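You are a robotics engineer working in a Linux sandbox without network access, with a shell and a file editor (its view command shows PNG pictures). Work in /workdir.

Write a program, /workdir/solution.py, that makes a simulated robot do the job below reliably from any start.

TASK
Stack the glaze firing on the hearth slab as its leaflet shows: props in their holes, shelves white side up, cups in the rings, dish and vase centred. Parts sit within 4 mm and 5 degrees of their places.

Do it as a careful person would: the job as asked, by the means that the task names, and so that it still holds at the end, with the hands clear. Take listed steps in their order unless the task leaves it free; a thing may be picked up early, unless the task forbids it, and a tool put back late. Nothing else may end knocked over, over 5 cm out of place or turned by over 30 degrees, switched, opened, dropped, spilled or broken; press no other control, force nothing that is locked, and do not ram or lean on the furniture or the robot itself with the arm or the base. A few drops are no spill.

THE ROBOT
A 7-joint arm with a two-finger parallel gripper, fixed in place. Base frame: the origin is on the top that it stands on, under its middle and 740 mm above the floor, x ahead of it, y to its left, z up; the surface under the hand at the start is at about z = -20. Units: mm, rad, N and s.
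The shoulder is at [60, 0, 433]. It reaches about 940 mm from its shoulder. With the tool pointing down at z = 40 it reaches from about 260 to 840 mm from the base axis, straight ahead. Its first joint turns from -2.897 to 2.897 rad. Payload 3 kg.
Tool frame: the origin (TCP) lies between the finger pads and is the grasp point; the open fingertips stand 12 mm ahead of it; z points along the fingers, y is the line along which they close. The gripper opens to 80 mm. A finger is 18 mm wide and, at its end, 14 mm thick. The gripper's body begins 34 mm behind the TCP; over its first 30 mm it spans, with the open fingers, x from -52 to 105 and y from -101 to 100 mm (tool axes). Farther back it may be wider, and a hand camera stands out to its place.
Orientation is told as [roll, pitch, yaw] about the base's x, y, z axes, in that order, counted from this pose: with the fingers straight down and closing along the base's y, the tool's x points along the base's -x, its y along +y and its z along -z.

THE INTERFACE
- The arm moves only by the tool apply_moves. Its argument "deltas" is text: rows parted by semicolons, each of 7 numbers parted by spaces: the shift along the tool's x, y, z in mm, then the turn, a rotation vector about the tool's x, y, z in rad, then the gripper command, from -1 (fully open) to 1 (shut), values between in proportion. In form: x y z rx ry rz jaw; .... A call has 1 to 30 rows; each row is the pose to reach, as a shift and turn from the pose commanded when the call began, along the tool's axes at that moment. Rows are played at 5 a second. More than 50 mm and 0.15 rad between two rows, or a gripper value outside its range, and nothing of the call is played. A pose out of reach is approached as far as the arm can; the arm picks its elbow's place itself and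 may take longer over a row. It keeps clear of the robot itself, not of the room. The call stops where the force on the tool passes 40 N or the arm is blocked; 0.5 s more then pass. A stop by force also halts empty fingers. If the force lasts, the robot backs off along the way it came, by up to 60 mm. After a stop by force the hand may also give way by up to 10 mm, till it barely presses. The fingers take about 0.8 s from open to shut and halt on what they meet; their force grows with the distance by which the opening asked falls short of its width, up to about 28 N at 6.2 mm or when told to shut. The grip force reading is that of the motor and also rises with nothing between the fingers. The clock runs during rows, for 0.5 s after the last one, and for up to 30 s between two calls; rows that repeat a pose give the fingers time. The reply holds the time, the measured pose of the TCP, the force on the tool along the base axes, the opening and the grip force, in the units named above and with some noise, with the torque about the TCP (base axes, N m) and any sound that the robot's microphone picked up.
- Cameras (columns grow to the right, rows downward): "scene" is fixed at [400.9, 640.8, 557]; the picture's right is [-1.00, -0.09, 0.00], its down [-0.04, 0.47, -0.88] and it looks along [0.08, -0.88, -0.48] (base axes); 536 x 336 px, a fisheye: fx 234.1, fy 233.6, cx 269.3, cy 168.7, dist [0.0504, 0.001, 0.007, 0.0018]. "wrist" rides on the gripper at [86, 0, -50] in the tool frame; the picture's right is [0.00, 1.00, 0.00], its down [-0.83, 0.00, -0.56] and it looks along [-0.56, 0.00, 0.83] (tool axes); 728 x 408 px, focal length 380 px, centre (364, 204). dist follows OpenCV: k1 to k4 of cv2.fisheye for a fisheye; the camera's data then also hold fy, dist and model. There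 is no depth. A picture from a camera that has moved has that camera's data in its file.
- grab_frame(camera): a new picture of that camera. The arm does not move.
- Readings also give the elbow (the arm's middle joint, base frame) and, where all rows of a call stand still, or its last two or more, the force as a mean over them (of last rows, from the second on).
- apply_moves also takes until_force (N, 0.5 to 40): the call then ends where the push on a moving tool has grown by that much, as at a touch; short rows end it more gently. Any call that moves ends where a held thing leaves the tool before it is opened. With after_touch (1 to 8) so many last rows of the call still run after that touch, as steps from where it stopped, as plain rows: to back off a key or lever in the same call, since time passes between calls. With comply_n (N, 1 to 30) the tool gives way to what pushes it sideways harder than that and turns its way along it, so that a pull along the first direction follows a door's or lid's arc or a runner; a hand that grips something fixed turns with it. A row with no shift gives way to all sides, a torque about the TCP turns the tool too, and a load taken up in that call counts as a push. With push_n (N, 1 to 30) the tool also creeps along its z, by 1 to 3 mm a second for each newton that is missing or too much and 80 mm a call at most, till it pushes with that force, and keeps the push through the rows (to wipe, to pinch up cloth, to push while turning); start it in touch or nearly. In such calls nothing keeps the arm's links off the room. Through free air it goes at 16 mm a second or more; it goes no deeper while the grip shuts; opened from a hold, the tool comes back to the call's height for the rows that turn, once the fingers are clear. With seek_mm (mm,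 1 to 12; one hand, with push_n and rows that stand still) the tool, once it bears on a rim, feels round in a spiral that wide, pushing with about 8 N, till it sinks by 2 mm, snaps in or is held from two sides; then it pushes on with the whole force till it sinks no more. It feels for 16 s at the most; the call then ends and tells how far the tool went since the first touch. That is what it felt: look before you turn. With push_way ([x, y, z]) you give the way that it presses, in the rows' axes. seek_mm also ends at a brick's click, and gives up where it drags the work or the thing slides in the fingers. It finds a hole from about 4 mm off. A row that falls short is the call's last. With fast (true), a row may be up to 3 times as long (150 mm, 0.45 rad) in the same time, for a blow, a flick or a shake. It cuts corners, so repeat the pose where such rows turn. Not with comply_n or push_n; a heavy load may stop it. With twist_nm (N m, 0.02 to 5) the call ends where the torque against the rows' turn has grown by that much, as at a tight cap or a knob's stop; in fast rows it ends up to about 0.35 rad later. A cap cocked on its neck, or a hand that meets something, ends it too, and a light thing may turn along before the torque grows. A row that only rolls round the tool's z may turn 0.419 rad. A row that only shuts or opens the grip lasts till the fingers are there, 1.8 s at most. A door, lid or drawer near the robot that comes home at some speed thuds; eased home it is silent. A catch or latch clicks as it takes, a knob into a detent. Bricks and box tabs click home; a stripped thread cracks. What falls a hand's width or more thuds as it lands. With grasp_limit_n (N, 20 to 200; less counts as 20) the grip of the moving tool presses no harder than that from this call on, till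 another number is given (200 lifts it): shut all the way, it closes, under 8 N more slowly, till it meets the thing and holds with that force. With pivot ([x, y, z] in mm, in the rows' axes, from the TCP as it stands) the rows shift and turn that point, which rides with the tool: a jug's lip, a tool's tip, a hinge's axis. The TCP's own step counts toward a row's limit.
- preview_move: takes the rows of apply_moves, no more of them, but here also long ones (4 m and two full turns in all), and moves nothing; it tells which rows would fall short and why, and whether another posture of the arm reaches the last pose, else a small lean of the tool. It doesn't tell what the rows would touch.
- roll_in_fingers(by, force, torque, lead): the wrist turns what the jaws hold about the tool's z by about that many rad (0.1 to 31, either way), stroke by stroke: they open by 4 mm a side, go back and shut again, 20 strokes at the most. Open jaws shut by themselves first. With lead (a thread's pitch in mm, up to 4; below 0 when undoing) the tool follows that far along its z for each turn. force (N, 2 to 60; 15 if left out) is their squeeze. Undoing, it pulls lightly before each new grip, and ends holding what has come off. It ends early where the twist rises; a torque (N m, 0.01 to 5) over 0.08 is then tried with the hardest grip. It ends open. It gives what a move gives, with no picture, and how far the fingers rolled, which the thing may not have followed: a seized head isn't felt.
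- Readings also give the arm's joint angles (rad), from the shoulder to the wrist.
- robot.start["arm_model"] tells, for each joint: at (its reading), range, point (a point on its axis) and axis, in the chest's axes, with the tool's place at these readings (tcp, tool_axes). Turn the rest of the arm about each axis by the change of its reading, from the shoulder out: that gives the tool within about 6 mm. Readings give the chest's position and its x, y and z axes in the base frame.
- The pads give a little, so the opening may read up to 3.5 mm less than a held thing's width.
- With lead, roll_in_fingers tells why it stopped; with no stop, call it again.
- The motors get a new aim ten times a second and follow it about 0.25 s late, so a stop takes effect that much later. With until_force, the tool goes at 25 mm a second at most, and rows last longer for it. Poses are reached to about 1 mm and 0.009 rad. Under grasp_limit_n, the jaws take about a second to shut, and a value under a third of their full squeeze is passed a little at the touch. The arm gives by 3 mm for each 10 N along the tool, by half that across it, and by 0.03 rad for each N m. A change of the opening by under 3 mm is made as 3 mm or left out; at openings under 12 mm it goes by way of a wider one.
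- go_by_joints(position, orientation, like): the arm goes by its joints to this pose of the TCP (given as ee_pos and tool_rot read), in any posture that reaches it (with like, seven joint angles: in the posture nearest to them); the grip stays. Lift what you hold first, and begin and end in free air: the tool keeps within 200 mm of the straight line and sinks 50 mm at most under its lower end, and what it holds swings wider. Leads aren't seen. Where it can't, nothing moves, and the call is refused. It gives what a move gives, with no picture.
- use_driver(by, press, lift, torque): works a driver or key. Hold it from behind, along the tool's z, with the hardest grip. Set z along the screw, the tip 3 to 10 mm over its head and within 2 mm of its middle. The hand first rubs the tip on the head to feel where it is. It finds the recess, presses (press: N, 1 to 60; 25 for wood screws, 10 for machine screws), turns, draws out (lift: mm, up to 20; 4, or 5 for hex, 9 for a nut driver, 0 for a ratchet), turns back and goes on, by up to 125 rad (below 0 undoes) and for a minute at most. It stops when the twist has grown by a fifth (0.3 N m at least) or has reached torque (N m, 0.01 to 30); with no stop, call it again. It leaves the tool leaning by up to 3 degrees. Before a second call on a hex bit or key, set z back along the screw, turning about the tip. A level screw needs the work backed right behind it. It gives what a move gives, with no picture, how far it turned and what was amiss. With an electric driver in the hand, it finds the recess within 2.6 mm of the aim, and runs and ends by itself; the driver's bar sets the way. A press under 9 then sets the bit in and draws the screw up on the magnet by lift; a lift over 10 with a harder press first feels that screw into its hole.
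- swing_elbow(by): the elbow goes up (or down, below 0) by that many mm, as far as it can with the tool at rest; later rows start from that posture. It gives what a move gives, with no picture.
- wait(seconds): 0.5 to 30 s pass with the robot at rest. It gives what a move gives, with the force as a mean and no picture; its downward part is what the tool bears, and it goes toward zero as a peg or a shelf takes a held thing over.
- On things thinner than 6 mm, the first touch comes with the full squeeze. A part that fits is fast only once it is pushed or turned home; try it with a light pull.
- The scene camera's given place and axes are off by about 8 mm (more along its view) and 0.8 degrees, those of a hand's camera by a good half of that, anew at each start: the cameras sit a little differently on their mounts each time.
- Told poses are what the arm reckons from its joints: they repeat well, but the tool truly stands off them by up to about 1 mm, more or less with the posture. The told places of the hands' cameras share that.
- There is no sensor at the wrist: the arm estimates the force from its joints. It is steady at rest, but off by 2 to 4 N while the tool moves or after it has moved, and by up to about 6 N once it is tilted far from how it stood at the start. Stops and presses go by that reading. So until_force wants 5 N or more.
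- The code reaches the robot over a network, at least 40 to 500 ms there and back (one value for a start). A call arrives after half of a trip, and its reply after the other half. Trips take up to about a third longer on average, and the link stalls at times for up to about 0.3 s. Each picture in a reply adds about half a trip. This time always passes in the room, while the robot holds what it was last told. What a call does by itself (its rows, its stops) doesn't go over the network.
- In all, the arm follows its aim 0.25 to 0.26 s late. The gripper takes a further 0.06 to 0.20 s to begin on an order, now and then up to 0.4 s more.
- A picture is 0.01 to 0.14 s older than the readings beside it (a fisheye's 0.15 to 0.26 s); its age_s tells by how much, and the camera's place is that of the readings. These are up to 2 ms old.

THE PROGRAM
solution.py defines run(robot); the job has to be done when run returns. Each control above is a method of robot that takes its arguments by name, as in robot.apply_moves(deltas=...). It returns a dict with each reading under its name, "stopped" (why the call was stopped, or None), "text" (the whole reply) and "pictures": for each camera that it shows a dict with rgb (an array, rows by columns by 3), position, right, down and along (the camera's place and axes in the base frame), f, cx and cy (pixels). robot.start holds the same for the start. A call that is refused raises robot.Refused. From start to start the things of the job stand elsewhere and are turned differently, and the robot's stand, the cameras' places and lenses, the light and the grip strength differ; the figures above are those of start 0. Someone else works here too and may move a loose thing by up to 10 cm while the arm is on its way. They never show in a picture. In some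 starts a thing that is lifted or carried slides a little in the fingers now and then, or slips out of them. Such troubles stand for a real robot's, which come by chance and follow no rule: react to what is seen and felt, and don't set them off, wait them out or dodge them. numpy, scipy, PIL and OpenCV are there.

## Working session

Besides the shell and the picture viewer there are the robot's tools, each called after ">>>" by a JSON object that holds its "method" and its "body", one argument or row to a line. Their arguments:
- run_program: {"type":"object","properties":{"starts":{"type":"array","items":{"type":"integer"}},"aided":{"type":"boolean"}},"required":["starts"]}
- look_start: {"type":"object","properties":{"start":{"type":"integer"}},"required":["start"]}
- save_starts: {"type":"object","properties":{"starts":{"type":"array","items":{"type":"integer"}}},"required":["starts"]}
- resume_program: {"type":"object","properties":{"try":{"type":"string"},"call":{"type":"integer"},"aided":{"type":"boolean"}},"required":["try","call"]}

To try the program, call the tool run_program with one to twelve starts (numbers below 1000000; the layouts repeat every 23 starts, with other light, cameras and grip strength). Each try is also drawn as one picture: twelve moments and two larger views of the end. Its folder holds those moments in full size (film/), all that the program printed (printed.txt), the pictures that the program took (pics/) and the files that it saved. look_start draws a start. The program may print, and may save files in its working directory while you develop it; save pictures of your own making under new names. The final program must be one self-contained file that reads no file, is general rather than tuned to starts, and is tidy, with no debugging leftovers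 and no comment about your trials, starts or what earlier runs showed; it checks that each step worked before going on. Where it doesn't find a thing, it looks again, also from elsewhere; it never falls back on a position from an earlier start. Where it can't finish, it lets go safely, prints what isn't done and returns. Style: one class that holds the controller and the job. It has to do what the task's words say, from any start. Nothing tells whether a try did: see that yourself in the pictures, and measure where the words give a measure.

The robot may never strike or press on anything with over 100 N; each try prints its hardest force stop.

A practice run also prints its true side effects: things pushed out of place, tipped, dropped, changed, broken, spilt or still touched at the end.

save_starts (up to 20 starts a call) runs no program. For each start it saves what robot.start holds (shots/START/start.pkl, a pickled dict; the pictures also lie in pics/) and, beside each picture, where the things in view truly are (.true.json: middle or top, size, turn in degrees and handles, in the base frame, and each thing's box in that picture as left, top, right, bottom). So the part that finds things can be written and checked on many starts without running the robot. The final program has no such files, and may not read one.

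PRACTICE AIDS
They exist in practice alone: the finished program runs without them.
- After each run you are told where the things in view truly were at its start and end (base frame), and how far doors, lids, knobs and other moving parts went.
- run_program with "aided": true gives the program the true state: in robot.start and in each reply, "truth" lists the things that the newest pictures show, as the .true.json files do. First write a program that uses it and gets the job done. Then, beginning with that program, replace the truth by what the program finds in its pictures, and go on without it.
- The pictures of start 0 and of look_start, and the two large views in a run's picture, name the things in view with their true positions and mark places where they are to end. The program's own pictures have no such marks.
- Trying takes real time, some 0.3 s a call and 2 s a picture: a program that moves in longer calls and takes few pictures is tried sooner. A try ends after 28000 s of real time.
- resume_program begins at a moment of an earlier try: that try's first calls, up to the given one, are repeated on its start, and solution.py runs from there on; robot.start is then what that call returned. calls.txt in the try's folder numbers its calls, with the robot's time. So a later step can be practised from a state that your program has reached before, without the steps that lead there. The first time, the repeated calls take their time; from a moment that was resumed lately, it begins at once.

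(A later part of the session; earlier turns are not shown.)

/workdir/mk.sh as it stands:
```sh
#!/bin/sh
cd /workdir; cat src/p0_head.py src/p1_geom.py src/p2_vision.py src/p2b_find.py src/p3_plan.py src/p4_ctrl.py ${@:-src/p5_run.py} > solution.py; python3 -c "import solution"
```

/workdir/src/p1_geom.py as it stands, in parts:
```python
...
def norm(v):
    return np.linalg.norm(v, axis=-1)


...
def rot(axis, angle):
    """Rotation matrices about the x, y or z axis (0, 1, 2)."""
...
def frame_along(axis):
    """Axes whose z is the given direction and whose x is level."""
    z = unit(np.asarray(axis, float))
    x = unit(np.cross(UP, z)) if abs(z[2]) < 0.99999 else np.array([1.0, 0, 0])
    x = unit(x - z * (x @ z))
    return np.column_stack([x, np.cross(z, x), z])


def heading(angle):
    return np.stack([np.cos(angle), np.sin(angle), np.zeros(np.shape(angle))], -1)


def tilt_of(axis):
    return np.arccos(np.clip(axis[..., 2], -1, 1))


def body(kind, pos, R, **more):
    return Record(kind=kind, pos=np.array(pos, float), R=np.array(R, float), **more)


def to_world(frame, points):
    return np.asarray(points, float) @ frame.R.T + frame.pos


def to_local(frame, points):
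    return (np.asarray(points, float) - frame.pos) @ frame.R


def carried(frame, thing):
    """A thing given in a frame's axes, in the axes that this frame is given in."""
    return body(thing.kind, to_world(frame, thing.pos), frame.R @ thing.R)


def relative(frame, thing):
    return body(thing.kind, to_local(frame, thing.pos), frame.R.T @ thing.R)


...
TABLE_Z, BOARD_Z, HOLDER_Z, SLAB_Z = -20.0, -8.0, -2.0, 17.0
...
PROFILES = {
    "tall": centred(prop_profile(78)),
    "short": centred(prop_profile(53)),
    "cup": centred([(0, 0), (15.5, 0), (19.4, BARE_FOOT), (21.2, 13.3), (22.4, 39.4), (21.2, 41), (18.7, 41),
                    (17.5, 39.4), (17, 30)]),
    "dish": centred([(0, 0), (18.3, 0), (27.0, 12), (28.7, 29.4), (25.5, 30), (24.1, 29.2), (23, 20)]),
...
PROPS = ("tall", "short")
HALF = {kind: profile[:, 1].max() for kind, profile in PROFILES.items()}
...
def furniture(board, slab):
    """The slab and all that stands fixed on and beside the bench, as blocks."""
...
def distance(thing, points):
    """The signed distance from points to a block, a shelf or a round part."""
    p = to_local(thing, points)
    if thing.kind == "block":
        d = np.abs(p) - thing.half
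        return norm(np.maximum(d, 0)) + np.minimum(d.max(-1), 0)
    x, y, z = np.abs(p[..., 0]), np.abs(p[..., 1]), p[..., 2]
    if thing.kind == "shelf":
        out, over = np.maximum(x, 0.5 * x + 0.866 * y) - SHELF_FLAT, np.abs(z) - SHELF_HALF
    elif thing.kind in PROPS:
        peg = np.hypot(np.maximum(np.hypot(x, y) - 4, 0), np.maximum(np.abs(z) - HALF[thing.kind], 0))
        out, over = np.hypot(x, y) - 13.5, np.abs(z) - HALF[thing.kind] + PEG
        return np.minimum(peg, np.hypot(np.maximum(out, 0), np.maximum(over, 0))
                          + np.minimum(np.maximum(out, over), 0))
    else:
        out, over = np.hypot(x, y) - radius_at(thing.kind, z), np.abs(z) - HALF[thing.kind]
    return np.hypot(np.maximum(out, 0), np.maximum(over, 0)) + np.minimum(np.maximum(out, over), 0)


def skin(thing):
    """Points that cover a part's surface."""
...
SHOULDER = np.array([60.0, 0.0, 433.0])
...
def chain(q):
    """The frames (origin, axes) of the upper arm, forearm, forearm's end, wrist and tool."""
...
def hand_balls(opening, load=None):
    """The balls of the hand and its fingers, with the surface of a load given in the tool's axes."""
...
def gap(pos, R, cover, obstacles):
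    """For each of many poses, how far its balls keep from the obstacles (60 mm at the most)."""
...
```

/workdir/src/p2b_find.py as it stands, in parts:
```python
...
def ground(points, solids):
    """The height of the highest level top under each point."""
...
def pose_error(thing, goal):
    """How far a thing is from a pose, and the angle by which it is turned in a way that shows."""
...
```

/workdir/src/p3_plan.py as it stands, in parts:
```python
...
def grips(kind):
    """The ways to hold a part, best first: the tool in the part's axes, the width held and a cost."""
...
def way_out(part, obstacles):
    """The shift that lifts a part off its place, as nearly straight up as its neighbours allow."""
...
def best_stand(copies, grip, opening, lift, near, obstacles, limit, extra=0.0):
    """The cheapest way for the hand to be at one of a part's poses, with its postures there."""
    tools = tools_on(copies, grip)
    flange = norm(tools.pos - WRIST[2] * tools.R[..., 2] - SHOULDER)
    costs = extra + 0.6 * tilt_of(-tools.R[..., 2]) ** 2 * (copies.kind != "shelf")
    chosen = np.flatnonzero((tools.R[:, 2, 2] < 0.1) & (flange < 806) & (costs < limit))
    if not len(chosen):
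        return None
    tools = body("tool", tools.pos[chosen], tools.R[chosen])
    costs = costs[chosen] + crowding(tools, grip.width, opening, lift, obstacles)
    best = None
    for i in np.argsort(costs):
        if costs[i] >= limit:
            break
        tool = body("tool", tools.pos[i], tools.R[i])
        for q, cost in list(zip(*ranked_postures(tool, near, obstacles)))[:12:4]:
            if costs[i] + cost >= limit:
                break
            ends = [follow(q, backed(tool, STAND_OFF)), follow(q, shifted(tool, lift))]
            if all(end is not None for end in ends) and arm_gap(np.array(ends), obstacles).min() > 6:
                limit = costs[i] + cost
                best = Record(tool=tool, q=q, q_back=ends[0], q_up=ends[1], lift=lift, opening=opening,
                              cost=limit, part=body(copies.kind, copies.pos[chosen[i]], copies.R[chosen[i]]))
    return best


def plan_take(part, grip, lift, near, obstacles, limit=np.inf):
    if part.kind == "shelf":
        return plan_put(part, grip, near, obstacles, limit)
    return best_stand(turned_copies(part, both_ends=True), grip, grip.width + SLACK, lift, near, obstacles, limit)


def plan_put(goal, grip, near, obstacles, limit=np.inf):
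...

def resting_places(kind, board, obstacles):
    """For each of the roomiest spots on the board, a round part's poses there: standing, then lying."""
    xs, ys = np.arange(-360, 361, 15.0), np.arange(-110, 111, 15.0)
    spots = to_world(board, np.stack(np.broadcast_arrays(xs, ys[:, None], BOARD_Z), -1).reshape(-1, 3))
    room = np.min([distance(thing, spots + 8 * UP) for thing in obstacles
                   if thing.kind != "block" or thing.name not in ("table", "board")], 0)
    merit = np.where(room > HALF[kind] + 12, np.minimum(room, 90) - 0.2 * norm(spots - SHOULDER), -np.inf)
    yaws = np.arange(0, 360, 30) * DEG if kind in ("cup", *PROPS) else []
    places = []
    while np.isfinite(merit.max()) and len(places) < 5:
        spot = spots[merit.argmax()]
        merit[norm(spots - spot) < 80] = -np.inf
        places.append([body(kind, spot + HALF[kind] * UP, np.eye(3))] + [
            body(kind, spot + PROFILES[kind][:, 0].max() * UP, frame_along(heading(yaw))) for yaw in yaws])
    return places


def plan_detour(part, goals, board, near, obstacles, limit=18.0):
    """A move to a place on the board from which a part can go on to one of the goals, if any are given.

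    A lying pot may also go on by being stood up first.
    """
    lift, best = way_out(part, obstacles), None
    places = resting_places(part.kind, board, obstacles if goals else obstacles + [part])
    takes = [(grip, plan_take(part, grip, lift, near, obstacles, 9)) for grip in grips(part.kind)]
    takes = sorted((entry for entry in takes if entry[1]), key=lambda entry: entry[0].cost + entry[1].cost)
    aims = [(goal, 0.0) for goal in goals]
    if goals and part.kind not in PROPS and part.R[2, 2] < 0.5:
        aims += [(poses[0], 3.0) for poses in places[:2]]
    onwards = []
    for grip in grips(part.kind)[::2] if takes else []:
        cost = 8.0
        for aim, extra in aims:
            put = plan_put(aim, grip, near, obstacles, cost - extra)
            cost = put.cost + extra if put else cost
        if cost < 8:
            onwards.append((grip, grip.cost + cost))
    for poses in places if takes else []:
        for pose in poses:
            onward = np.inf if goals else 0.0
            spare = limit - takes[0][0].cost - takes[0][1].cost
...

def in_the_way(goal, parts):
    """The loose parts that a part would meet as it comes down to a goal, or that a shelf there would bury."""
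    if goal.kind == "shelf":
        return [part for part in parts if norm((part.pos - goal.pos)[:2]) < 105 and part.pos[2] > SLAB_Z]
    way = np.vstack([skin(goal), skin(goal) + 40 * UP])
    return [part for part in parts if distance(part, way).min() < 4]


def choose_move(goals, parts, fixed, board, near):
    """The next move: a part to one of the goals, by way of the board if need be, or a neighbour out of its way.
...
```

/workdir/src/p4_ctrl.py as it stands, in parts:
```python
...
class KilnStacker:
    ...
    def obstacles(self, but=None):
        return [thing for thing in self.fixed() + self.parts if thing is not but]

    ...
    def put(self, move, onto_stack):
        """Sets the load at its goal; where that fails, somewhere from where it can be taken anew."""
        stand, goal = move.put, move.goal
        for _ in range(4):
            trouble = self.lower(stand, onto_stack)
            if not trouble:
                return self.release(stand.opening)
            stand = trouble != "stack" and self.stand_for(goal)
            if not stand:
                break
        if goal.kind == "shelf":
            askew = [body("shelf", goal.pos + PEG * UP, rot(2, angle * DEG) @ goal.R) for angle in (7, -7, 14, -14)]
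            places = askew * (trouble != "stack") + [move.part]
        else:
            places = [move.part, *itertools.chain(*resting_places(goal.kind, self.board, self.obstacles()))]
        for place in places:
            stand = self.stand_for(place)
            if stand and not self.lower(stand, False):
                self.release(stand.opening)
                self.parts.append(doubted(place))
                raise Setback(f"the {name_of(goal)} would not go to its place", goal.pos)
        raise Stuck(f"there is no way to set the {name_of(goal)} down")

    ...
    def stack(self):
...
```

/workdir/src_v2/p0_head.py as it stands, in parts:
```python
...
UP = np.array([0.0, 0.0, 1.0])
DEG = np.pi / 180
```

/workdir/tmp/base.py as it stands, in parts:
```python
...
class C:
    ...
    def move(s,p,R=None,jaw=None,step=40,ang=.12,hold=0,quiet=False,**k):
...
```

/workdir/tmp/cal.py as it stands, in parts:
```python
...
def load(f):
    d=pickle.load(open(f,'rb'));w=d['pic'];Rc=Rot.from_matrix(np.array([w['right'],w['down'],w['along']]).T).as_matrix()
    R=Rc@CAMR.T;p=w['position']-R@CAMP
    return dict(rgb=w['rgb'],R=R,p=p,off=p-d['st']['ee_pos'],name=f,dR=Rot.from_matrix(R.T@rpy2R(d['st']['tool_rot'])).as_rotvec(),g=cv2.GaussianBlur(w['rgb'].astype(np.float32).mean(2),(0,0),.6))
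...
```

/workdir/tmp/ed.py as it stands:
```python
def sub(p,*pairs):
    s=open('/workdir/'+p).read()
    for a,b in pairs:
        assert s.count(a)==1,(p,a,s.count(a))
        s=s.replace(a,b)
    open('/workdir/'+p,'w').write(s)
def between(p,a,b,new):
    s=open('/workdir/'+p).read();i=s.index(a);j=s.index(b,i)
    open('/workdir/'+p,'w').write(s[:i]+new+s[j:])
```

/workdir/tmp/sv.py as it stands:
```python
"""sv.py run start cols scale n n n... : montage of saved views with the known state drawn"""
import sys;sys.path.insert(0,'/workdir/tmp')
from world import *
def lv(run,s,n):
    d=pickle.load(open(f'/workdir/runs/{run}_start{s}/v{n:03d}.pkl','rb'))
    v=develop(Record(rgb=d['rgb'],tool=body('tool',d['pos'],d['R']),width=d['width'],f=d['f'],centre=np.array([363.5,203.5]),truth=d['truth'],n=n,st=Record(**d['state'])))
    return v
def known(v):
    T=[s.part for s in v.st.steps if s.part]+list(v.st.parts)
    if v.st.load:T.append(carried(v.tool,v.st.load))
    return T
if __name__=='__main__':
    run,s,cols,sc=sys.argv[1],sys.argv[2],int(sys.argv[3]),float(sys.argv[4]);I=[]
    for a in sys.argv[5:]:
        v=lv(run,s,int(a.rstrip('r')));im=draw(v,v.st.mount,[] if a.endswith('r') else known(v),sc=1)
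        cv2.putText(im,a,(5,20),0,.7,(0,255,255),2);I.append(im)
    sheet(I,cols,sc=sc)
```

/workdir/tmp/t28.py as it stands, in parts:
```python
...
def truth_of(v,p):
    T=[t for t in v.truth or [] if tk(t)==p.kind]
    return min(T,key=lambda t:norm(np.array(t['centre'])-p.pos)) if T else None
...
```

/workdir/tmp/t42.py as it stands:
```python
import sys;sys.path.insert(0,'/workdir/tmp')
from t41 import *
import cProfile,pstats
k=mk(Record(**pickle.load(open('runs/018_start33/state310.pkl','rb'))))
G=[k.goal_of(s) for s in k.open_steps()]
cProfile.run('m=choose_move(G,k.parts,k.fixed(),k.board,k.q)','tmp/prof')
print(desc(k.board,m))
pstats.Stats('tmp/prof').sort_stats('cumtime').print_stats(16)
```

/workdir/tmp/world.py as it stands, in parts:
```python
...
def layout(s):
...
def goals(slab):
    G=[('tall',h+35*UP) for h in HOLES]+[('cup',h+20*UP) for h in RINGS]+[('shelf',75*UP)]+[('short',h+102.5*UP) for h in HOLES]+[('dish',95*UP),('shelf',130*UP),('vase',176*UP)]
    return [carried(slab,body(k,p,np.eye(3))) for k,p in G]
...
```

```bash
cd /workdir; export OMP_NUM_THREADS=1; rm -rf src_v3; cp -r src src_v3; cat > tmp/e1.py <<'E'
import sys;sys.path.insert(0,'/workdir/tmp')
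from ed import *
sub('src/p1_geom.py',
('''    return np.linalg.norm(v, axis=-1)
''','''    return np.sqrt(np.einsum("...i,...i", v, v))
'''),
('''        return norm(np.maximum(d, 0)) + np.minimum(d.max(-1), 0)
''','''        return norm(np.maximum(d, 0)) + np.minimum(np.maximum(np.maximum(d[..., 0], d[..., 1]), d[..., 2]), 0)
'''))
sub('src/p3_plan.py',
('''    chosen = np.flatnonzero((tools.R[:, 2, 2] < 0.1) & (flange < 806) & (costs < limit))
    if not len(chosen):
''','''    chosen = np.flatnonzero((tools.R[:, 2, 2] < 0.1) & (flange < 806) & (costs < limit))
    if len(chosen):
        chosen = chosen[gap(tools.pos[chosen], tools.R[chosen], hand_balls(opening), obstacles) >= 2]
    if not len(chosen):
'''))
between('src/p3_plan.py','def resting_places','def in_the_way','''def resting_places(kind, board, obstacles):
    """A round part's poses at the roomiest spots on the board: those standing, and those lying."""
    xs, ys = np.arange(-360, 361, 15.0), np.arange(-110, 111, 15.0)
    spots = to_world(board, np.stack(np.broadcast_arrays(xs, ys[:, None], BOARD_Z), -1).reshape(-1, 3))
    room = np.min([distance(thing, spots + 8 * UP) for thing in obstacles
                   if thing.kind != "block" or thing.name not in ("table", "board")], 0)
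    merit = np.where(room > HALF[kind] + 12, np.minimum(room, 90) - 0.2 * norm(spots - SHOULDER), -np.inf)
    yaws = np.arange(0, 360, 30) * DEG if kind in ("cup", *PROPS) else []
    standing, lying = [], []
    while np.isfinite(merit.max()) and len(standing) < 6:
        spot = spots[merit.argmax()]
        merit[norm(spots - spot) < 80] = -np.inf
        standing.append(body(kind, spot + HALF[kind] * UP, np.eye(3)))
        lying += [body(kind, spot + PROFILES[kind][:, 0].max() * UP, frame_along(heading(yaw))) for yaw in yaws]
    return standing, lying


def onward_grips(kind, goals, near, obstacles):
    """The grips with which a part can be set at one of the goals, each with the cost of that."""
    found = []
    for grip in grips(kind):
        cost = 8.0
        for goal in goals:
            put = plan_put(goal, grip, near, obstacles, cost)
            cost = put.cost if put else cost
        if cost < 8:
            found.append((grip, grip.cost + cost))
    return sorted(found, key=lambda entry: entry[1])


def plan_detour(part, goals, board, near, obstacles, limit=18.0):
    """A move to a place on the board from which a part can go on to one of the goals, if any are given.

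    The part is stood up if that serves. If not it is laid down: a prop for the goals, a pot for being stood up.
    """
    lift, best = way_out(part, obstacles), None
    takes = [(grip, plan_take(part, grip, lift, near, obstacles, 9)) for grip in grips(part.kind)]
    takes = sorted((entry for entry in takes if entry[1]), key=lambda entry: entry[0].cost + entry[1].cost)
    if not takes:
        return None
    standing, lying = resting_places(part.kind, board, obstacles if goals else obstacles + [part])
    for poses, aims in (standing, goals), (lying, goals if part.kind in PROPS or not goals else standing[:3]):
        onwards = onward_grips(part.kind, aims, near, obstacles)
        for pose in poses:
            if best and best.cost < 6:
                return best
            if np.all(np.less(pose_error(part, pose), (25, 20 * DEG))):
                continue
            onward = np.inf if goals else 0.0
            spare = limit - takes[0][0].cost - takes[0][1].cost
            for grip, cost in onwards:
                take = plan_take(pose, grip, 55 * UP, near, obstacles, min(onward, spare) - cost)
                onward = take.cost + cost if take else onward
            for grip, take in takes if poses is standing else takes[:10]:
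                put = plan_put(pose, grip, take.q, obstacles, limit - onward - grip.cost - take.cost)
                if put:
                    limit = onward + grip.cost + take.cost + put.cost
                    best = Record(part=part, goal=pose, grip=grip, take=take, put=put, cost=limit)
        if best and part.kind not in PROPS:
            break
    return best


''')
sub('src/p4_ctrl.py',("""places = [move.part, *itertools.chain(*resting_places(goal.kind, self.board, self.obstacles()))]""",
"""places = [move.part, *itertools.chain(*resting_places(goal.kind, self.board, self.obstacles()))]"""))
E
python3 tmp/e1.py; ./mk.sh; python3 tmp/t42.py | cut -c1-150
```

```text
cup [165. 100.  12.] lean60 d[ 0.  0. 10.] c3.7(t0.9 p1.4) tooltilt 28/60 -> [-195.   -5.   12.] [0. 0. 1.]
Tue Dec 29 00:03:49 2026    tmp/prof

         2798417 function calls in 6.435 seconds

   Ordered by: cumulative time
   List reduced from 227 to 16 due to restriction <16>

   ncalls  tottime  percall  cumtime  percall filename:lineno(function)
        1    0.000    0.000    6.435    6.435 {built-in method builtins.exec}
        1    0.000    0.000    6.435    6.435 <string>:1(<module>)
        1    0.000    0.000    6.435    6.435 <string>:1158(choose_move)
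     1196    0.063    0.000    6.246    0.005 <string>:1025(best_stand)
     5687    0.611    0.000    5.124    0.001 <string>:300(gap)
        1    0.001    0.001    4.901    4.901 <string>:1117(plan_detour)
      702    0.004    0.000    4.509    0.006 <string>:1053(plan_take)
   133889    2.374    0.000    3.921    0.000 <string>:168(distance)
      688    0.035    0.000    2.387    0.003 <string>:1013(ranked_postures)
      886    0.011    0.000    2.387    0.003 <string>:315(arm_gap)
      494    0.003    0.000    1.801    0.004 <string>:1059(plan_put)
        1    0.001    0.001    1.533    1.533 <string>:1073(plan_move)
        1    0.001    0.001    1.399    1.399 <string>:1104(onward_grips)
      210    0.015    0.000    1.030    0.005 <string>:993(crowding)
   133889    0.715    0.000    0.741    0.000 <string>:76(to_local)
    76040    0.205    0.000    0.559    0.000 <string>:26(norm)
```

```bash
cd /workdir; export OMP_NUM_THREADS=1; python3 - <<'E'
import sys;sys.path.insert(0,'/workdir/tmp')
from ed import *
sub('src/p3_plan.py',('''if kind in ("cup", *PROPS) else []''','''if kind != "dish" else []'''))
E
cat > tmp/t43.py <<'E'
from world import *
q0=np.array([0.6,0.4,0,2.0,0,0.7,0.6])
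def desc(b,pl): return 'l%.0f c%.1f>%s%s'%(tilt_of(-pl.grip.tool.R[:,2])/DEG,pl.cost,to_local(b,pl.goal.pos).round()[:2],'L' if abs(pl.goal.R[2,2])<.5 else '')
rng=np.random.default_rng(int(sys.argv[1]))
for it in range(int(sys.argv[2])):
    s=rng.integers(23);b,sl,P=layout(s);G=goals(sl)
    kind=rng.choice(sys.argv[3:]);i=max(j for j,g in enumerate(G) if g.kind==kind)
    done=G[:i];F=[]
    left=[g.kind for g in G[i+1:]]
    for p in P:
        if p.kind in left: left.remove(p.kind);F.append(p)
    fx=furniture(b,sl)+done
    while True:
        spot=to_world(b,[rng.uniform(-330,330),rng.uniform(-200,120),100]);mode=rng.choice(['lie','lie','lie','flip']) if kind in('cup','vase') else 'flip' if kind=='dish' else 'lie'
        z=ground(spot,furniture(b,sl))
        if mode=='lie': p=body(kind,[*spot[:2],z+PROFILES[kind][:,0].max()-1.5*(kind=='cup')],frame_along(heading(rng.uniform(0,6.3))))
        else: p=body(kind,[*spot[:2],z+HALF[kind]],rot(0,np.pi))
        if min(distance(o,skin(p)+2*UP).min() for o in fx+F)>-0.1: break
    F.append(p);out=[];t=time.time();ok=False
    for n in range(5):
        m=choose_move([G[i]],F,fx,b,q0)
        if not m: out.append('NO PLAN');break
        out.append(('' if m.part.kind==kind else m.part.kind+' ')+desc(b,m));F=[f for f in F if f is not m.part]+[m.goal]
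        if m.goal is G[i]: ok=True;break
    print('ok  ' if ok else 'FAIL',s,kind,mode,to_local(b,p.pos).round(),relative(b,p).R[:2,2],'r%.0f'%norm(p.pos[:2]),'|',' | '.join(out),'%.0fs'%(time.time()-t),flush=True)
E
cd tmp; (timeout 560 python3 t43.py 1 30 cup > o1.txt &  timeout 560 python3 t43.py 2 30 tall short vase > o2.txt; wait); cat o1.txt o2.txt | cut -c1-190
```

```text
Traceback (most recent call last):
  File "/workdir/tmp/t43.py", line 6, in <module>
    s=rng.integers(23);b,sl,P=layout(s);G=goals(sl)
                              ~~~~~~^^^
  File "/workdir/tmp/world.py", line 17, in layout
    T=things(s);sh=np.array(sorted([t['centre'] for t in T if t['name']=='kiln shelf'])[0])
  File "/workdir/tmp/lay.py", line 6, in things
    for t in json.load(open(f'shots/{s}/pics/000_{c}.true.json'))['things']:
                       ~~~~^^^^^^^^^^^^^^^^^^^^^^^^^^^^^^^^^^^^^
FileNotFoundError: [Errno 2] No such file or directory: 'shots/10/pics/000_scene.true.json'
Traceback (most recent call last):
  File "/workdir/tmp/t43.py", line 6, in <module>
    s=rng.integers(23);b,sl,P=layout(s);G=goals(sl)
                              ~~~~~~^^^
  File "/workdir/tmp/world.py", line 17, in layout
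    T=things(s);sh=np.array(sorted([t['centre'] for t in T if t['name']=='kiln shelf'])[0])
  File "/workdir/tmp/lay.py", line 6, in things
    for t in json.load(open(f'shots/{s}/pics/000_{c}.true.json'))['things']:
                       ~~~~^^^^^^^^^^^^^^^^^^^^^^^^^^^^^^^^^^^^^
FileNotFoundError: [Errno 2] No such file or directory: 'shots/19/pics/000_scene.true.json'
```

```bash
cd /workdir; export OMP_NUM_THREADS=1; (timeout 560 python3 tmp/t43.py 1 30 cup > tmp/o1.txt &  timeout 560 python3 tmp/t43.py 2 30 tall short vase > tmp/o2.txt; wait); cat tmp/o1.txt tmp/o2.txt | cut -c1-190
```

```text
FAIL 10 cup flip [  33. -191.    0.] [-0.  0.] r830 | short l10 c0.8>[165. 100.] | NO PLAN 31s
ok   19 cup flip [ 25. -94.  38.] [-0.  0.] r715 | l140 c7.4>[-195.  100.]L | l60 c4.2>[-195.  100.] | l0 c0.4>[ -0. -46.] 51s
FAIL 10 cup flip [-130.  -55.   12.] [-0.  0.] r766 | NO PLAN 28s
ok   22 cup lie [ -64. -135.   13.] [ 0.76 -0.65] r790 | l70 c7.4>[-270.   70.] | l0 c0.5>[ -0. -46.] 9s
ok   0 cup flip [-145.  -45.   12.] [-0.  0.] r696 | l120 c6.3>[-195.  100.]L | l60 c3.3>[-195.  100.] | l0 c0.4>[ -0. -46.] 43s
FAIL 2 cup flip [183.  -4.  12.] [-0.  0.] r618 | short l10 c1.2>[165. 100.] | short l10 c0.9>[-195.   10.] | short l10 c1.1>[165. 100.] | short l10 c1.0>[-195.  -95.] | NO PLAN 130s
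ok   21 cup flip [-304.  -31.   12.] [-0.  0.] r785 | l120 c6.0>[-285.  100.]L | l60 c3.9>[-195.  100.] | l0 c0.4>[ -0. -46.] 56s
ok   10 cup flip [-289.    5.   12.] [-0.  0.] r810 | l120 c8.9>[-270.   25.]L | l60 c5.4>[-195.   -5.] | l0 c0.5>[ -0. -46.] 41s
ok   19 cup lie [-232.   62.   13.] [-0.86  0.51] r668 | l70 c8.0>[-225.  -65.] | l0 c0.5>[ -0. -46.] 14s
ok   15 cup lie [-204.   57.   13.] [-0.27 -0.96] r645 | l70 c9.1>[-360.   55.] | l0 c0.6>[ -0. -46.] 13s
FAIL 4 cup flip [234.  76.  12.] [-0.  0.] r541 | short l0 c0.3>[-195.  100.] | NO PLAN 4s
ok   20 cup lie [96. 30. 38.] [-0.97  0.23] r581 | l100 c5.1>[-195.   25.]L | l60 c3.5>[-195.   25.] | l0 c0.4>[ -0. -46.] 35s
ok   22 cup lie [-188.    5.   13.] [-0.91  0.41] r719 | l40 c3.8>[-195.  100.] | l0 c0.4>[ -0. -46.] 8s
ok   22 cup flip [-231.  -46.   12.] [-0.  0.] r784 | dish l0 c0.3>[-195.  100.] | l120 c8.5>[-195. -110.]L | l60 c5.7>[-195.  -20.] | l0 c0.5>[ -0. -46.] 79s
ok   19 tall lie [-133.   61.    6.] [-0.2  -0.98] r618 | l90 c7.9>[-180.   10.]L | l60 c3.7>[ 55. -32.] 51s
FAIL 7 short lie [-149.   10.    6.] [0.38 0.93] r694 | dish l0 c0.5>[165. 100.] | NO PLAN 6s
ok   5 tall lie [-44.  14.  30.] [0.95 0.3 ] r603 | l90 c8.8>[165. 100.]L | l60 c4.2>[ 55. -32.] 45s
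FAIL 5 short lie [309.  19.  36.] [0.99 0.11] r645 | NO PLAN 1s
ok   0 tall lie [182. -98.  12.] [-0.95 -0.32] r658 | l50 c3.7>[ 55. -32.] 2s
ok   5 short lie [-197.   83.    6.] [-0.35  0.94] r582 | l60 c4.2>[ 55. -32.] 1s
FAIL 11 vase lie [ 95. -70.  44.] [0.19 0.98] r730 | NO PLAN 1s
ok   11 short lie [-41.  86.  30.] [0.06 1.  ] r591 | l60 c4.8>[ 55. -32.] 1s
ok   19 tall lie [-1. 22. 30.] [ 0.98 -0.22] r608 | l50 c3.7>[ 55. -32.] 1s
ok   19 vase lie [-201. -145.   19.] [ 0.35 -0.94] r832 | l100 c4.8>[-195.  100.]L | l50 c2.5>[0. 0.] 26s
FAIL 18 short lie [-256. -194.   -6.] [-0.97  0.25] r881 | vase l0 c0.6>[-195.  100.] | NO PLAN 5s
ok   8 tall lie [  3. 100.  30.] [-0.72  0.7 ] r512 | l60 c5.0>[ 55. -32.] 2s
ok   1 short lie [-180.   20.    6.] [0.42 0.91] r676 | l60 c4.0>[ 55. -32.] 1s
ok   2 tall lie [-322. -105.    6.] [-0.66 -0.75] r915 | cup l10 c1.0>[165. 100.] | cup l30 c1.4>[-225.   10.] | vase l0 c0.6>[-285.  100.] | l50 c4.9>[ 55. -32.] 12s
ok   14 vase lie [-257. -182.    7.] [0.9  0.44] r871 | l80 c4.1>[0. 0.] 1s
ok   22 tall lie [-298.  -75.    6.] [ 1.   -0.05] r847 | l50 c6.2>[ 55. -32.] 1s
FAIL 7 vase lie [-326. -153.   19.] [ 0.51 -0.86] r926 | NO PLAN 0s
ok   17 short lie [-130.   -4.    6.] [ 0.85 -0.53] r675 | l40 c3.6>[ 55. -32.] 1s
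ok   15 vase flip [-295.  113.   33.] [-0.  0.] r667 | l120 c6.1>[-285.   85.]L | l60 c2.4>[0. 0.] 35s
ok   14 vase lie [-162.   -1.   19.] [1.   0.07] r668 | l80 c4.6>[-195.  100.]L | l50 c2.5>[0. 0.] 28s
FAIL 11 short lie [201.  64.   6.] [0.46 0.89] r605 | NO PLAN 1s
ok   13 vase lie [-301.   82.   19.] [0.39 0.92] r694 | l60 c2.7>[0. 0.] 2s
ok   2 vase lie [-203.  -24.   19.] [-0.12 -0.99] r779 | l90 c4.8>[0. 0.] 2s
ok   6 short lie [-160.  -51.    6.] [-0.94  0.34] r670 | l60 c4.2>[ 55. -32.] 2s
FAIL 0 short lie [309. 102.  36.] [ 0.69 -0.73] r471 | NO PLAN 1s
FAIL 2 short lie [-92.  23.  30.] [-0.24 -0.97] r679 | NO PLAN 1s
ok   14 vase flip [ 258. -123.   39.] [-0.  0.] r685 | l110 c5.9>[-285.   85.]L | l60 c2.6>[0. 0.] 33s
ok   3 vase flip [157. 111.  33.] [-0.  0.] r499 | l120 c6.0>[-285.  100.]L | l60 c2.6>[0. 0.] 28s
ok   6 tall lie [156.  82.   6.] [-0.08 -1.  ] r567 | l80 c12.6>[-180.  -50.]L | l60 c4.6>[ 55. -32.] 43s
ok   5 tall lie [-287.   65.    6.] [-0.84 -0.54] r640 | l90 c6.3>[165. 100.]L | l60 c4.2>[ 55. -32.] 44s
```

```bash
cd /workdir; export OMP_NUM_THREADS=1; cat tmp/t38.py; cat tmp/t29.py; cat tmp/t28.py | head -30; sed -n 88,175p runs/018_start44/log.txt | cut -c1-170
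```

```text
from t34 import *
import world
rows={}
for s in (25,27,28,29,31,33,34,35,37,38,45):
    run='017';V=[lv(run,s,n) for n in range(1,26)];V=[v for v in V if v.st.board is not None and v.st.reference is None];k=lv(run,s,30).st
    fine=fit(k.slab,V,k.mount,racked_shelves(k.board),(10,10,.05,.001,.001,.03),(2.5,1.5,1),mount_slack=(8,8,10,.012,.012,.012,2));m=fine.mount
    print(s,len(V),'dslab',fine.thing.pos-k.slab.pos,'dm',(m-k.mount)*[1,1,1,1e3,1e3,1e3,1],'s%.2f'%fine.share)
    L0=None
    for n in range(20,len(glob.glob(f'runs/{run}_start{s}/v*.pkl'))):
        d=pickle.load(open(f'runs/{run}_start{s}/v{n:03d}.pkl','rb'));L=d['state']['load']
        if not L: L0=None;continue
        if L0 is None: L0=L;c=0
        c+=1
        if c>2 or L.kind=='shelf': continue
        v=lv(run,s,n);w=carried(v.tool,L0);t=truth_of(v,w)
        if not t or norm(w.pos-t['centre'])>5: continue
        O=furniture(v.st.board,v.st.slab)+known(v)[:-1]
        a=fit(w,[v],m,O,np.array([3,.4,3,.004,.006,.004]),(3,2,1.2,.8),body('f',w.pos,v.tool.R))
        lean=np.degrees(np.arccos(abs(L.R[2,2])));key=(L.kind,'top' if lean<35 else 'side')
        rows.setdefault(key,[]).append([*((w.pos-t['centre'])@v.tool.R),*((a.thing.pos-t['centre'])@v.tool.R),a.share,a.count])
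np.set_printoptions(precision=2,linewidth=150)
for key,r in sorted(rows.items()):
    r=np.array(r);print(key,len(r));print('  mean',r.mean(0));print('  sd  ',r.std(0))
import sys;sys.path.insert(0,'/workdir/tmp')
from t28 import *
run=sys.argv[1]
for s in sys.argv[2:]:
    L0=None;out=[];cnt=0
    for n in range(len(glob.glob(f'runs/{run}_start{s}/v*.pkl'))):
        d=pickle.load(open(f'runs/{run}_start{s}/v{n:03d}.pkl','rb'));L=d['state']['load']
        if not L: L0=None;continue
        if L0 is None: L0=L;cnt+=1
        tool=body('tool',d['pos'],d['R']);w=carried(tool,L0);t=truth_of(Record(truth=d['truth']),w)
        if not t: out.append('%d:%s none'%(n,L.kind));continue
        e=np.array(t['centre'])-w.pos;tl=np.degrees(tilt_of(w.R[:,2]));dt=min(abs(tl-t['tilt']),abs(180-tl-t['tilt']))
        if norm(e)>2.7 or dt>2.5: out.append('%d:%s tool%s dt%.0f'%(n,L.kind,np.round(e@tool.R,1),dt))
    print(s,cnt,'carries',' | '.join(out))
import sys;sys.path.insert(0,'/workdir/tmp')
from sv import *
def tk(t):
    n=t['name']
    return 'shelf' if n=='kiln shelf' else n.split()[0] if 'prop' in n else n.split()[-1] if 'glazed' in n else None
def truth_of(v,p):
    T=[t for t in v.truth or [] if tk(t)==p.kind]
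    return min(T,key=lambda t:norm(np.array(t['centre'])-p.pos)) if T else None
if __name__=='__main__':
  run=sys.argv[1]
  for s in sys.argv[2:]:
    prev=False;out=[]
    for n in range(len(glob.glob(f'runs/{run}_start{s}/v*.pkl'))):
        d=pickle.load(open(f'runs/{run}_start{s}/v{n:03d}.pkl','rb'));L=d['state']['load']
        if L and not prev:
            v=lv(run,s,n);w=carried(v.tool,L);t=truth_of(v,w)
            r=fit(w,[v],v.st.mount,[],np.array([0.7, 0.3, 0.7, 0.004, 0.008, 0.004]),(1.5,1),v.tool.R)
            e=np.array(t['centre'])-w.pos if t else np.zeros(3)*np.nan
            out.append('%d:%s %s t%s n%d/%.2f'%(n,L.kind[:2],np.round(e).astype(int),t and t['tilt']%180,r.count,r.share))
        prev=bool(L)
    print(s,' | '.join(out[:17]))
      cup[696.2  46.7  12.5][0. 0. 1.] s0.90 True [ 0.2 -0.3  0.5]t0
      dish[729.1 376.3   3.4][0.42 0.42 0.81] s0.93 True [0.1 0.3 0.4]t37
      vase[892.3 190.7  33. ][0. 0. 1.] s0.85 True [0.3 0.7 0. ]t0
 > look_round [402.23 424.7    4.46]
      #57 t105.5 joints [383.  479.2 210.1] w80.0 F [-0.2  0.7  0.4]  dq0.01 
      #58 t106.6 wait [382.8 479.1 210.2] w80.0 F [-0.4  0.8  1.2]   
      pic v19
      #60 t109.8 joints [375.4 382.1 213. ] w80.0 F [-0.4 -1.8  0.1]  dq0.05 
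      #61 t111.0 wait [375.4 382.  213.1] w80.0 F [-0.3 -1.8  0. ]   
      pic v20
      #63 t113.5 joints [477.3 397.4 203.7] w80.0 F [-0.8 -1.9  1.1]  dq0.01 
      #64 t114.6 wait [477.3 397.5 203.9] w80.0 F [-0.9 -1.8  1. ]   
      pic v21
 < look_round [v19 v20 v21]
    . match slab [ 0.2  0.  -0.1] n448 s1.00 [ 3.8  3.8 11.9]t0
    . match slab [-0.1  0.1 -0. ] n179 s1.00 [ 3.6  3.8 12. ]t0
    . match slab [ 0.1 -0.2  0. ] n151 s1.00 [ 3.8  3.5 12. ]t0
    . match slab [0.3 0.3 0. ] n118 s1.00 [ 4.  4. 12.]t0
    . match shelf [-0.3  0.1  0.1] n310 s0.93 [-0.4  0.3  0.9]t80
    . match shelf [-0.2  0.1 -0. ] n245 s0.90 [-0.4  0.   0.9]t80
    . match tall [-0.5 -0.3 -0. ] n92 s0.85 [-0.7 -0.1 -0. ]t0
    . match tall [-0.1  0.1  0.1] n239 s0.95 [-0.1  1.   0.1]t0
    . match short [0.  0.5 0. ] n28 s0.86 [ 0.1  0.5 -0.5]t0
    . match short [-0.   0.3  0. ] n40 s0.77 [-0.1  1.3  0.1]t90
    . match short [-0.3  0.1 -0. ] n90 s0.84 [-0.2  0.4  0.3]t90
   stock slab slab[537.7 325.7  17. ][0. 0. 1.] placed [] missing {}
      shelf[301.9 493.2  71.9][0.7  0.7  0.17] s0.89 True [-0.1  0.2  0.9]t80
      shelf[241.8 433.   71.9][0.7  0.7  0.17] s0.88 True [-0.2 -0.   0.9]t80
      tall[650.8 436.1  31. ][0. 0. 1.] s0.90 True [-0.2  0.1  0. ]t0
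      tall[514.9 506.9  31. ][0. 0. 1.] s0.89 True [-0.1  0.9  0. ]t0
      tall[402.2 424.9   4.5][0.68 0.74 0.01] s0.66 False [ 0.2  0.9 -0.5]t90
      short[287.  634.   18.5][0. 0. 1.] s0.87 True [ 0.   0.  -0.5]t0
      short[467.  680.1  -6.9][0.76 0.65 0.01] s0.75 True [-0.   1.1  0.1]t90
      short[563.  586.2  -6.7][0.7  0.72 0.01] s0.73 True [0.  0.2 0.3]t90
      cup[762.9 144.6  12.5][0. 0. 1.] s0.91 True [0.9 0.6 0.5]t0
      cup[671.5 128.2  12.5][0. 0. 1.] s0.91 True [0.5 0.2 0.5]t0
      cup[696.2  46.7  12.5][0. 0. 1.] s0.90 True [ 0.2 -0.3  0.5]t0
      dish[729.1 376.3   3.4][0.42 0.42 0.81] s0.93 True [0.1 0.3 0.4]t37
      vase[892.3 190.7  33. ][0. 0. 1.] s0.85 True [0.3 0.7 0. ]t0
STATE 65 cpu 31
    . choose_move move tall[650.8 436.1  31. ][0. 0. 1.] -> tall[492.5 280.5  52. ][0. 0. 1.] cost 0.4 lean 0 29.7s
> take move tall[650.8 436.1  31. ][0. 0. 1.] -> tall[492.5 280.5  52. ][0. 0. 1.] cost 0.4 lean 0
      #66 t146.0 moves1 [477.3 397.5 203.8] w39.9 F [-0.8 -1.8  1.1]   
      #67 t147.5 joints [650.8 435.8 125.3] w39.9 F [-0.5 -0.8  1.2]  dq0.02 
 > sighted_shift tall[650.8 436.1  31. ][0. 0. 1.]
      #68 t148.6 wait [650.7 436.  125.7] w39.9 F [-0.7 -0.7  1.5]   
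      pic v22
    . match tall [-0.1  0.4  0. ] n89 s0.98 [-0.3  0.6  0. ]t0
 < sighted_shift [-0.09  0.44  0.01]
      #70 t152.3 moves13 [650.9 436.8  56.5] w39.9 F [-0.1 -1.8  0.1]   
 > sighted_shift tall[650.8 436.1  31. ][0. 0. 1.]
      #71 t153.4 wait [650.9 436.9  56.6] w39.9 F [-0.1 -1.8 -0.1]   
      pic v23
    . match tall [-0.   0.5  0. ] n64 s0.98 [-0.2  0.6  0. ]t0
 < sighted_shift [-0.04  0.47  0.04]
      #73 t154.7 moves1 [650.9 436.8  56.6] w26.9 F [ 0.1 -1.7 -0.2]   
      #74 t155.9 moves3 [650.5 436.   66.9] w25.8 F [ 0.4 -1.1  1.6]   
      #75 t157.3 moves4 [650.4 437.1 110.5] w25.8 F [-0.7 -1.6  0.1]   
> put move tall[650.8 436.1  31. ][0. 0. 1.] -> tall[492.5 280.5  52. ][0. 0. 1.] cost 0.4 lean 0 True
 > lower stand tool[492.5 280.5  77. ][ 0.  0. -1.] q[ 0.59  0.64 -0.01  2.26  0.03  0.24 -0.76] open37 True
      #76 t158.3 joints [642.7 426.9 110.4] w25.8 F [-0.6  0.  -0.4]  dq0.01 
      #77 t160.5 joints [526.  307.1 158.6] w25.8 F [-1.2 -1.4 -0.3]  dq0.01 
      #78 t161.5 joints [493.  280.2 121.9] w25.8 F [-0.5 -2.2 -0.3]  dq0.02 
      #79 t162.6 wait [492.7 280.4 121.7] w25.8 F [-0.8 -2.8 -0.1]   
      pic v24
    . fit_held tall[492.7 280.1  95.9][ 0. -0.  1.] 0.0s
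   load tall[ 0.2  0.2 25.8][ 0.01 -0.   -1.  ] change [0.2 0. ] err [ 0.7  1.1 10.9]t0
  > stack_shift v24 [492.45 280.46  52.  ]
    . match slab [-0.   0.2  0. ] n115 s0.98 [ 3.7  3.9 12. ]t0
  < stack_shift [0.01 0.14 0.  ]
      #81 t164.9 moves7 [492.7 281.7  89.1] w25.8 F [-1.2 -1.1  2.8]   
      #82 t166.1 wait [492.6 281.7  89.1] w25.8 F [-0.4 -0.7  3. ]   
      pic v25
    . fit_held tall[492.8 281.2  63.2][-0. -0.  1.] 0.0s
   load tall[ 0.3  0.2 25.8][ 0.01 -0.   -1.  ] change [0.09 0.  ] err [ 0.8  1.2 11.2]t0
  > stack_shift v25 [492.45 280.46  52.  ]
    . match slab [ 0.1  0.2 -0. ] n85 s1.00 [ 3.8  3.9 12. ]t0
  < stack_shift [ 0.06  0.18 -0.  ]
  > touch_down tool[492.8 281.   77.8][-0.   -0.01 -1.  ] [0. 0. 1.]
      #84 t167.7 moves9 [492.3 281.2  89. ] w25.8 F [ 0.4 -1.   0.9] stopped in row 4: the force on the tool changed by as much as was asked; the commanded pose now lies 
  < touch_down 11.192402673989193
  > feel_for_hole tool[492.8 281.   77.8][-0.   -0.01 -1.  ] 11.192402673989193
      #85 t168.8 moves2 [492.4 280.4  93.8] w25.8 F [ 0.5 -1.1  1. ]   
      #86 t169.8 moves2 [494.3 285.6  93.4] w25.8 F [ 0.4 -1.8  0.2]   
   > touch_down tool[494.  285.4  83. ][-0.   -0.01 -1.  ] [0. 0. 1.]
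      #87 t171.7 moves9 [493.8 285.8  89.6] w25.8 F [-3.  -1.8  2.9] stopped in row 6: the force on the tool changed by as much as was asked; the commanded pose now lies 
   < touch_down 6.599999999999994
      #88 t172.7 moves2 [493.4 285.4  94.8] w25.8 F [-0.9  0.8  0.7]   
```

```bash
cd /workdir; export OMP_NUM_THREADS=1; python3 tmp/sv.py 018 44 2 1 23 24 25 34
```

```text
(no output)
```

View /workdir/tmp/m1.png

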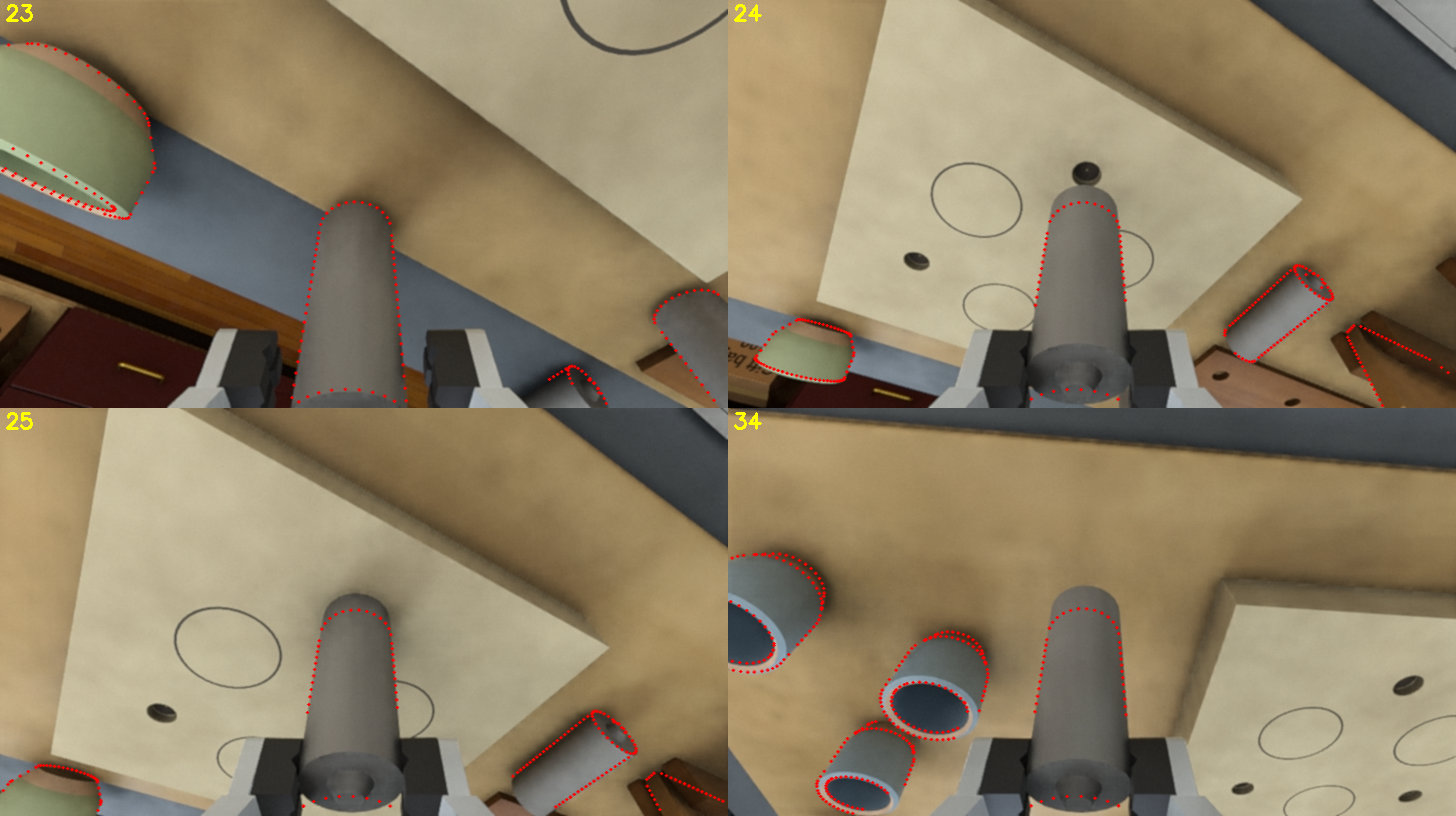

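```bash
cd /workdir; export OMP_NUM_THREADS=1; ls runs | cut -c1-3 | uniq -c | tr '\n' ' '; cat > tmp/t44.py <<'E'
# collect in-hand views of round parts: the load as known at the grasp, and the truth
import sys;sys.path.insert(0,'/workdir/tmp')
from t28 import *
D=[]
for r in sorted(glob.glob('runs/01[678]_start*')):
    run,s=r[5:8],r.split('start')[1];L0=None
    for n in range(len(glob.glob(r+'/v*.pkl'))):
        d=pickle.load(open(f'{r}/v{n:03d}.pkl','rb'));st=d['state'];L=st['load']
        if not L: L0=None;pR=d['R'];continue
        if L0 is None: L0=L;c=0;hung=-pR[2]
        c+=1
        if L.kind=='shelf' or c>3 or not d['truth']: continue
        tool=body('tool',d['pos'],d['R']);w=carried(tool,L0);t=truth_of(Record(truth=d['truth']),w)
        if not t or norm(w.pos-t['centre'])>40: continue
        D.append(dict(run=run,s=s,n=n,L0=L0,hung=hung,t=t,c=c,e=(np.array(t['centre'])-w.pos)@tool.R))
pickle.dump(D,open('tmp/held.pkl','wb'));print(len(D))
for d in D:
    if norm(d['e'])>3: print(d['run'],d['s'],d['n'],d['L0'].kind,d['c'],'lean%.0f'%np.degrees(np.arccos(abs(d['L0'].R[2,2]))),'e',d['e'].round(1),'hung',d['hung'].round(2),'tilt',d['t']['tilt'])
E
python3 tmp/t44.py
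```

```text
      1 002       1 004       1 005       1 006       1 007       1 008       1 009       1 010       1 011       4 012      10 013       9 014       5 015       5 016      12 017      12 018 838
016 9 200 dish 1 lean0 e [ 1.1 -0.  -3.4] hung [-0. -0.  1.] tilt 0
016 9 201 dish 2 lean0 e [ 1.1 -0.3 -3.2] hung [-0. -0.  1.] tilt 0
016 9 235 dish 1 lean0 e [ 1.4 -0.8 -3.3] hung [-0. -0.  1.] tilt 0
016 9 236 dish 2 lean0 e [ 1.3 -0.8 -3.1] hung [-0. -0.  1.] tilt 0
016 9 255 dish 1 lean10 e [ 1.  -0.8 -3.7] hung [0.18 0.   0.98] tilt 0
016 9 256 dish 2 lean10 e [ 1.1 -1.  -3.9] hung [0.18 0.   0.98] tilt 1
017 37 85 dish 1 lean0 e [-1.3 -0.6 10.7] hung [ 0. -0.  1.] tilt 2
017 37 86 dish 2 lean0 e [-1.2 -0.8 10. ] hung [ 0. -0.  1.] tilt 2
017 37 87 dish 3 lean0 e [-0.8 -0.3 10.2] hung [ 0. -0.  1.] tilt 2
017 38 76 short 1 lean0 e [-0.2  0.4 10.7] hung [ 0. -0.  1.] tilt 1
017 38 77 short 2 lean0 e [-0.6  0.6 10.4] hung [ 0. -0.  1.] tilt 1
017 38 78 short 3 lean0 e [ 0.1  0.9 10.5] hung [ 0. -0.  1.] tilt 0
018 39 65 short 1 lean0 e [-1.2  0.9 10.9] hung [-0.  0.  1.] tilt 0
018 39 66 short 2 lean0 e [-0.9  0.3 11.2] hung [-0.  0.  1.] tilt 0
018 39 67 short 3 lean0 e [-1.1  0.8 11.3] hung [-0.  0.  1.] tilt 0
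018 42 43 cup 1 lean60 e [-1.  -0.5  3.4] hung [ 0.46 -0.17  0.87] tilt 0
018 42 44 cup 2 lean60 e [-1.  -0.2  3.2] hung [ 0.46 -0.17  0.87] tilt 1
018 44 24 tall 1 lean0 e [ 1.3  0.4 11. ] hung [-0.01  0.    1.  ] tilt 0
018 44 25 tall 2 lean0 e [ 1.5  0.5 11.4] hung [-0.01  0.    1.  ] tilt 0
018 44 26 tall 3 lean0 e [ 2.4 -0.  11.1] hung [-0.01  0.    1.  ] tilt 3
```

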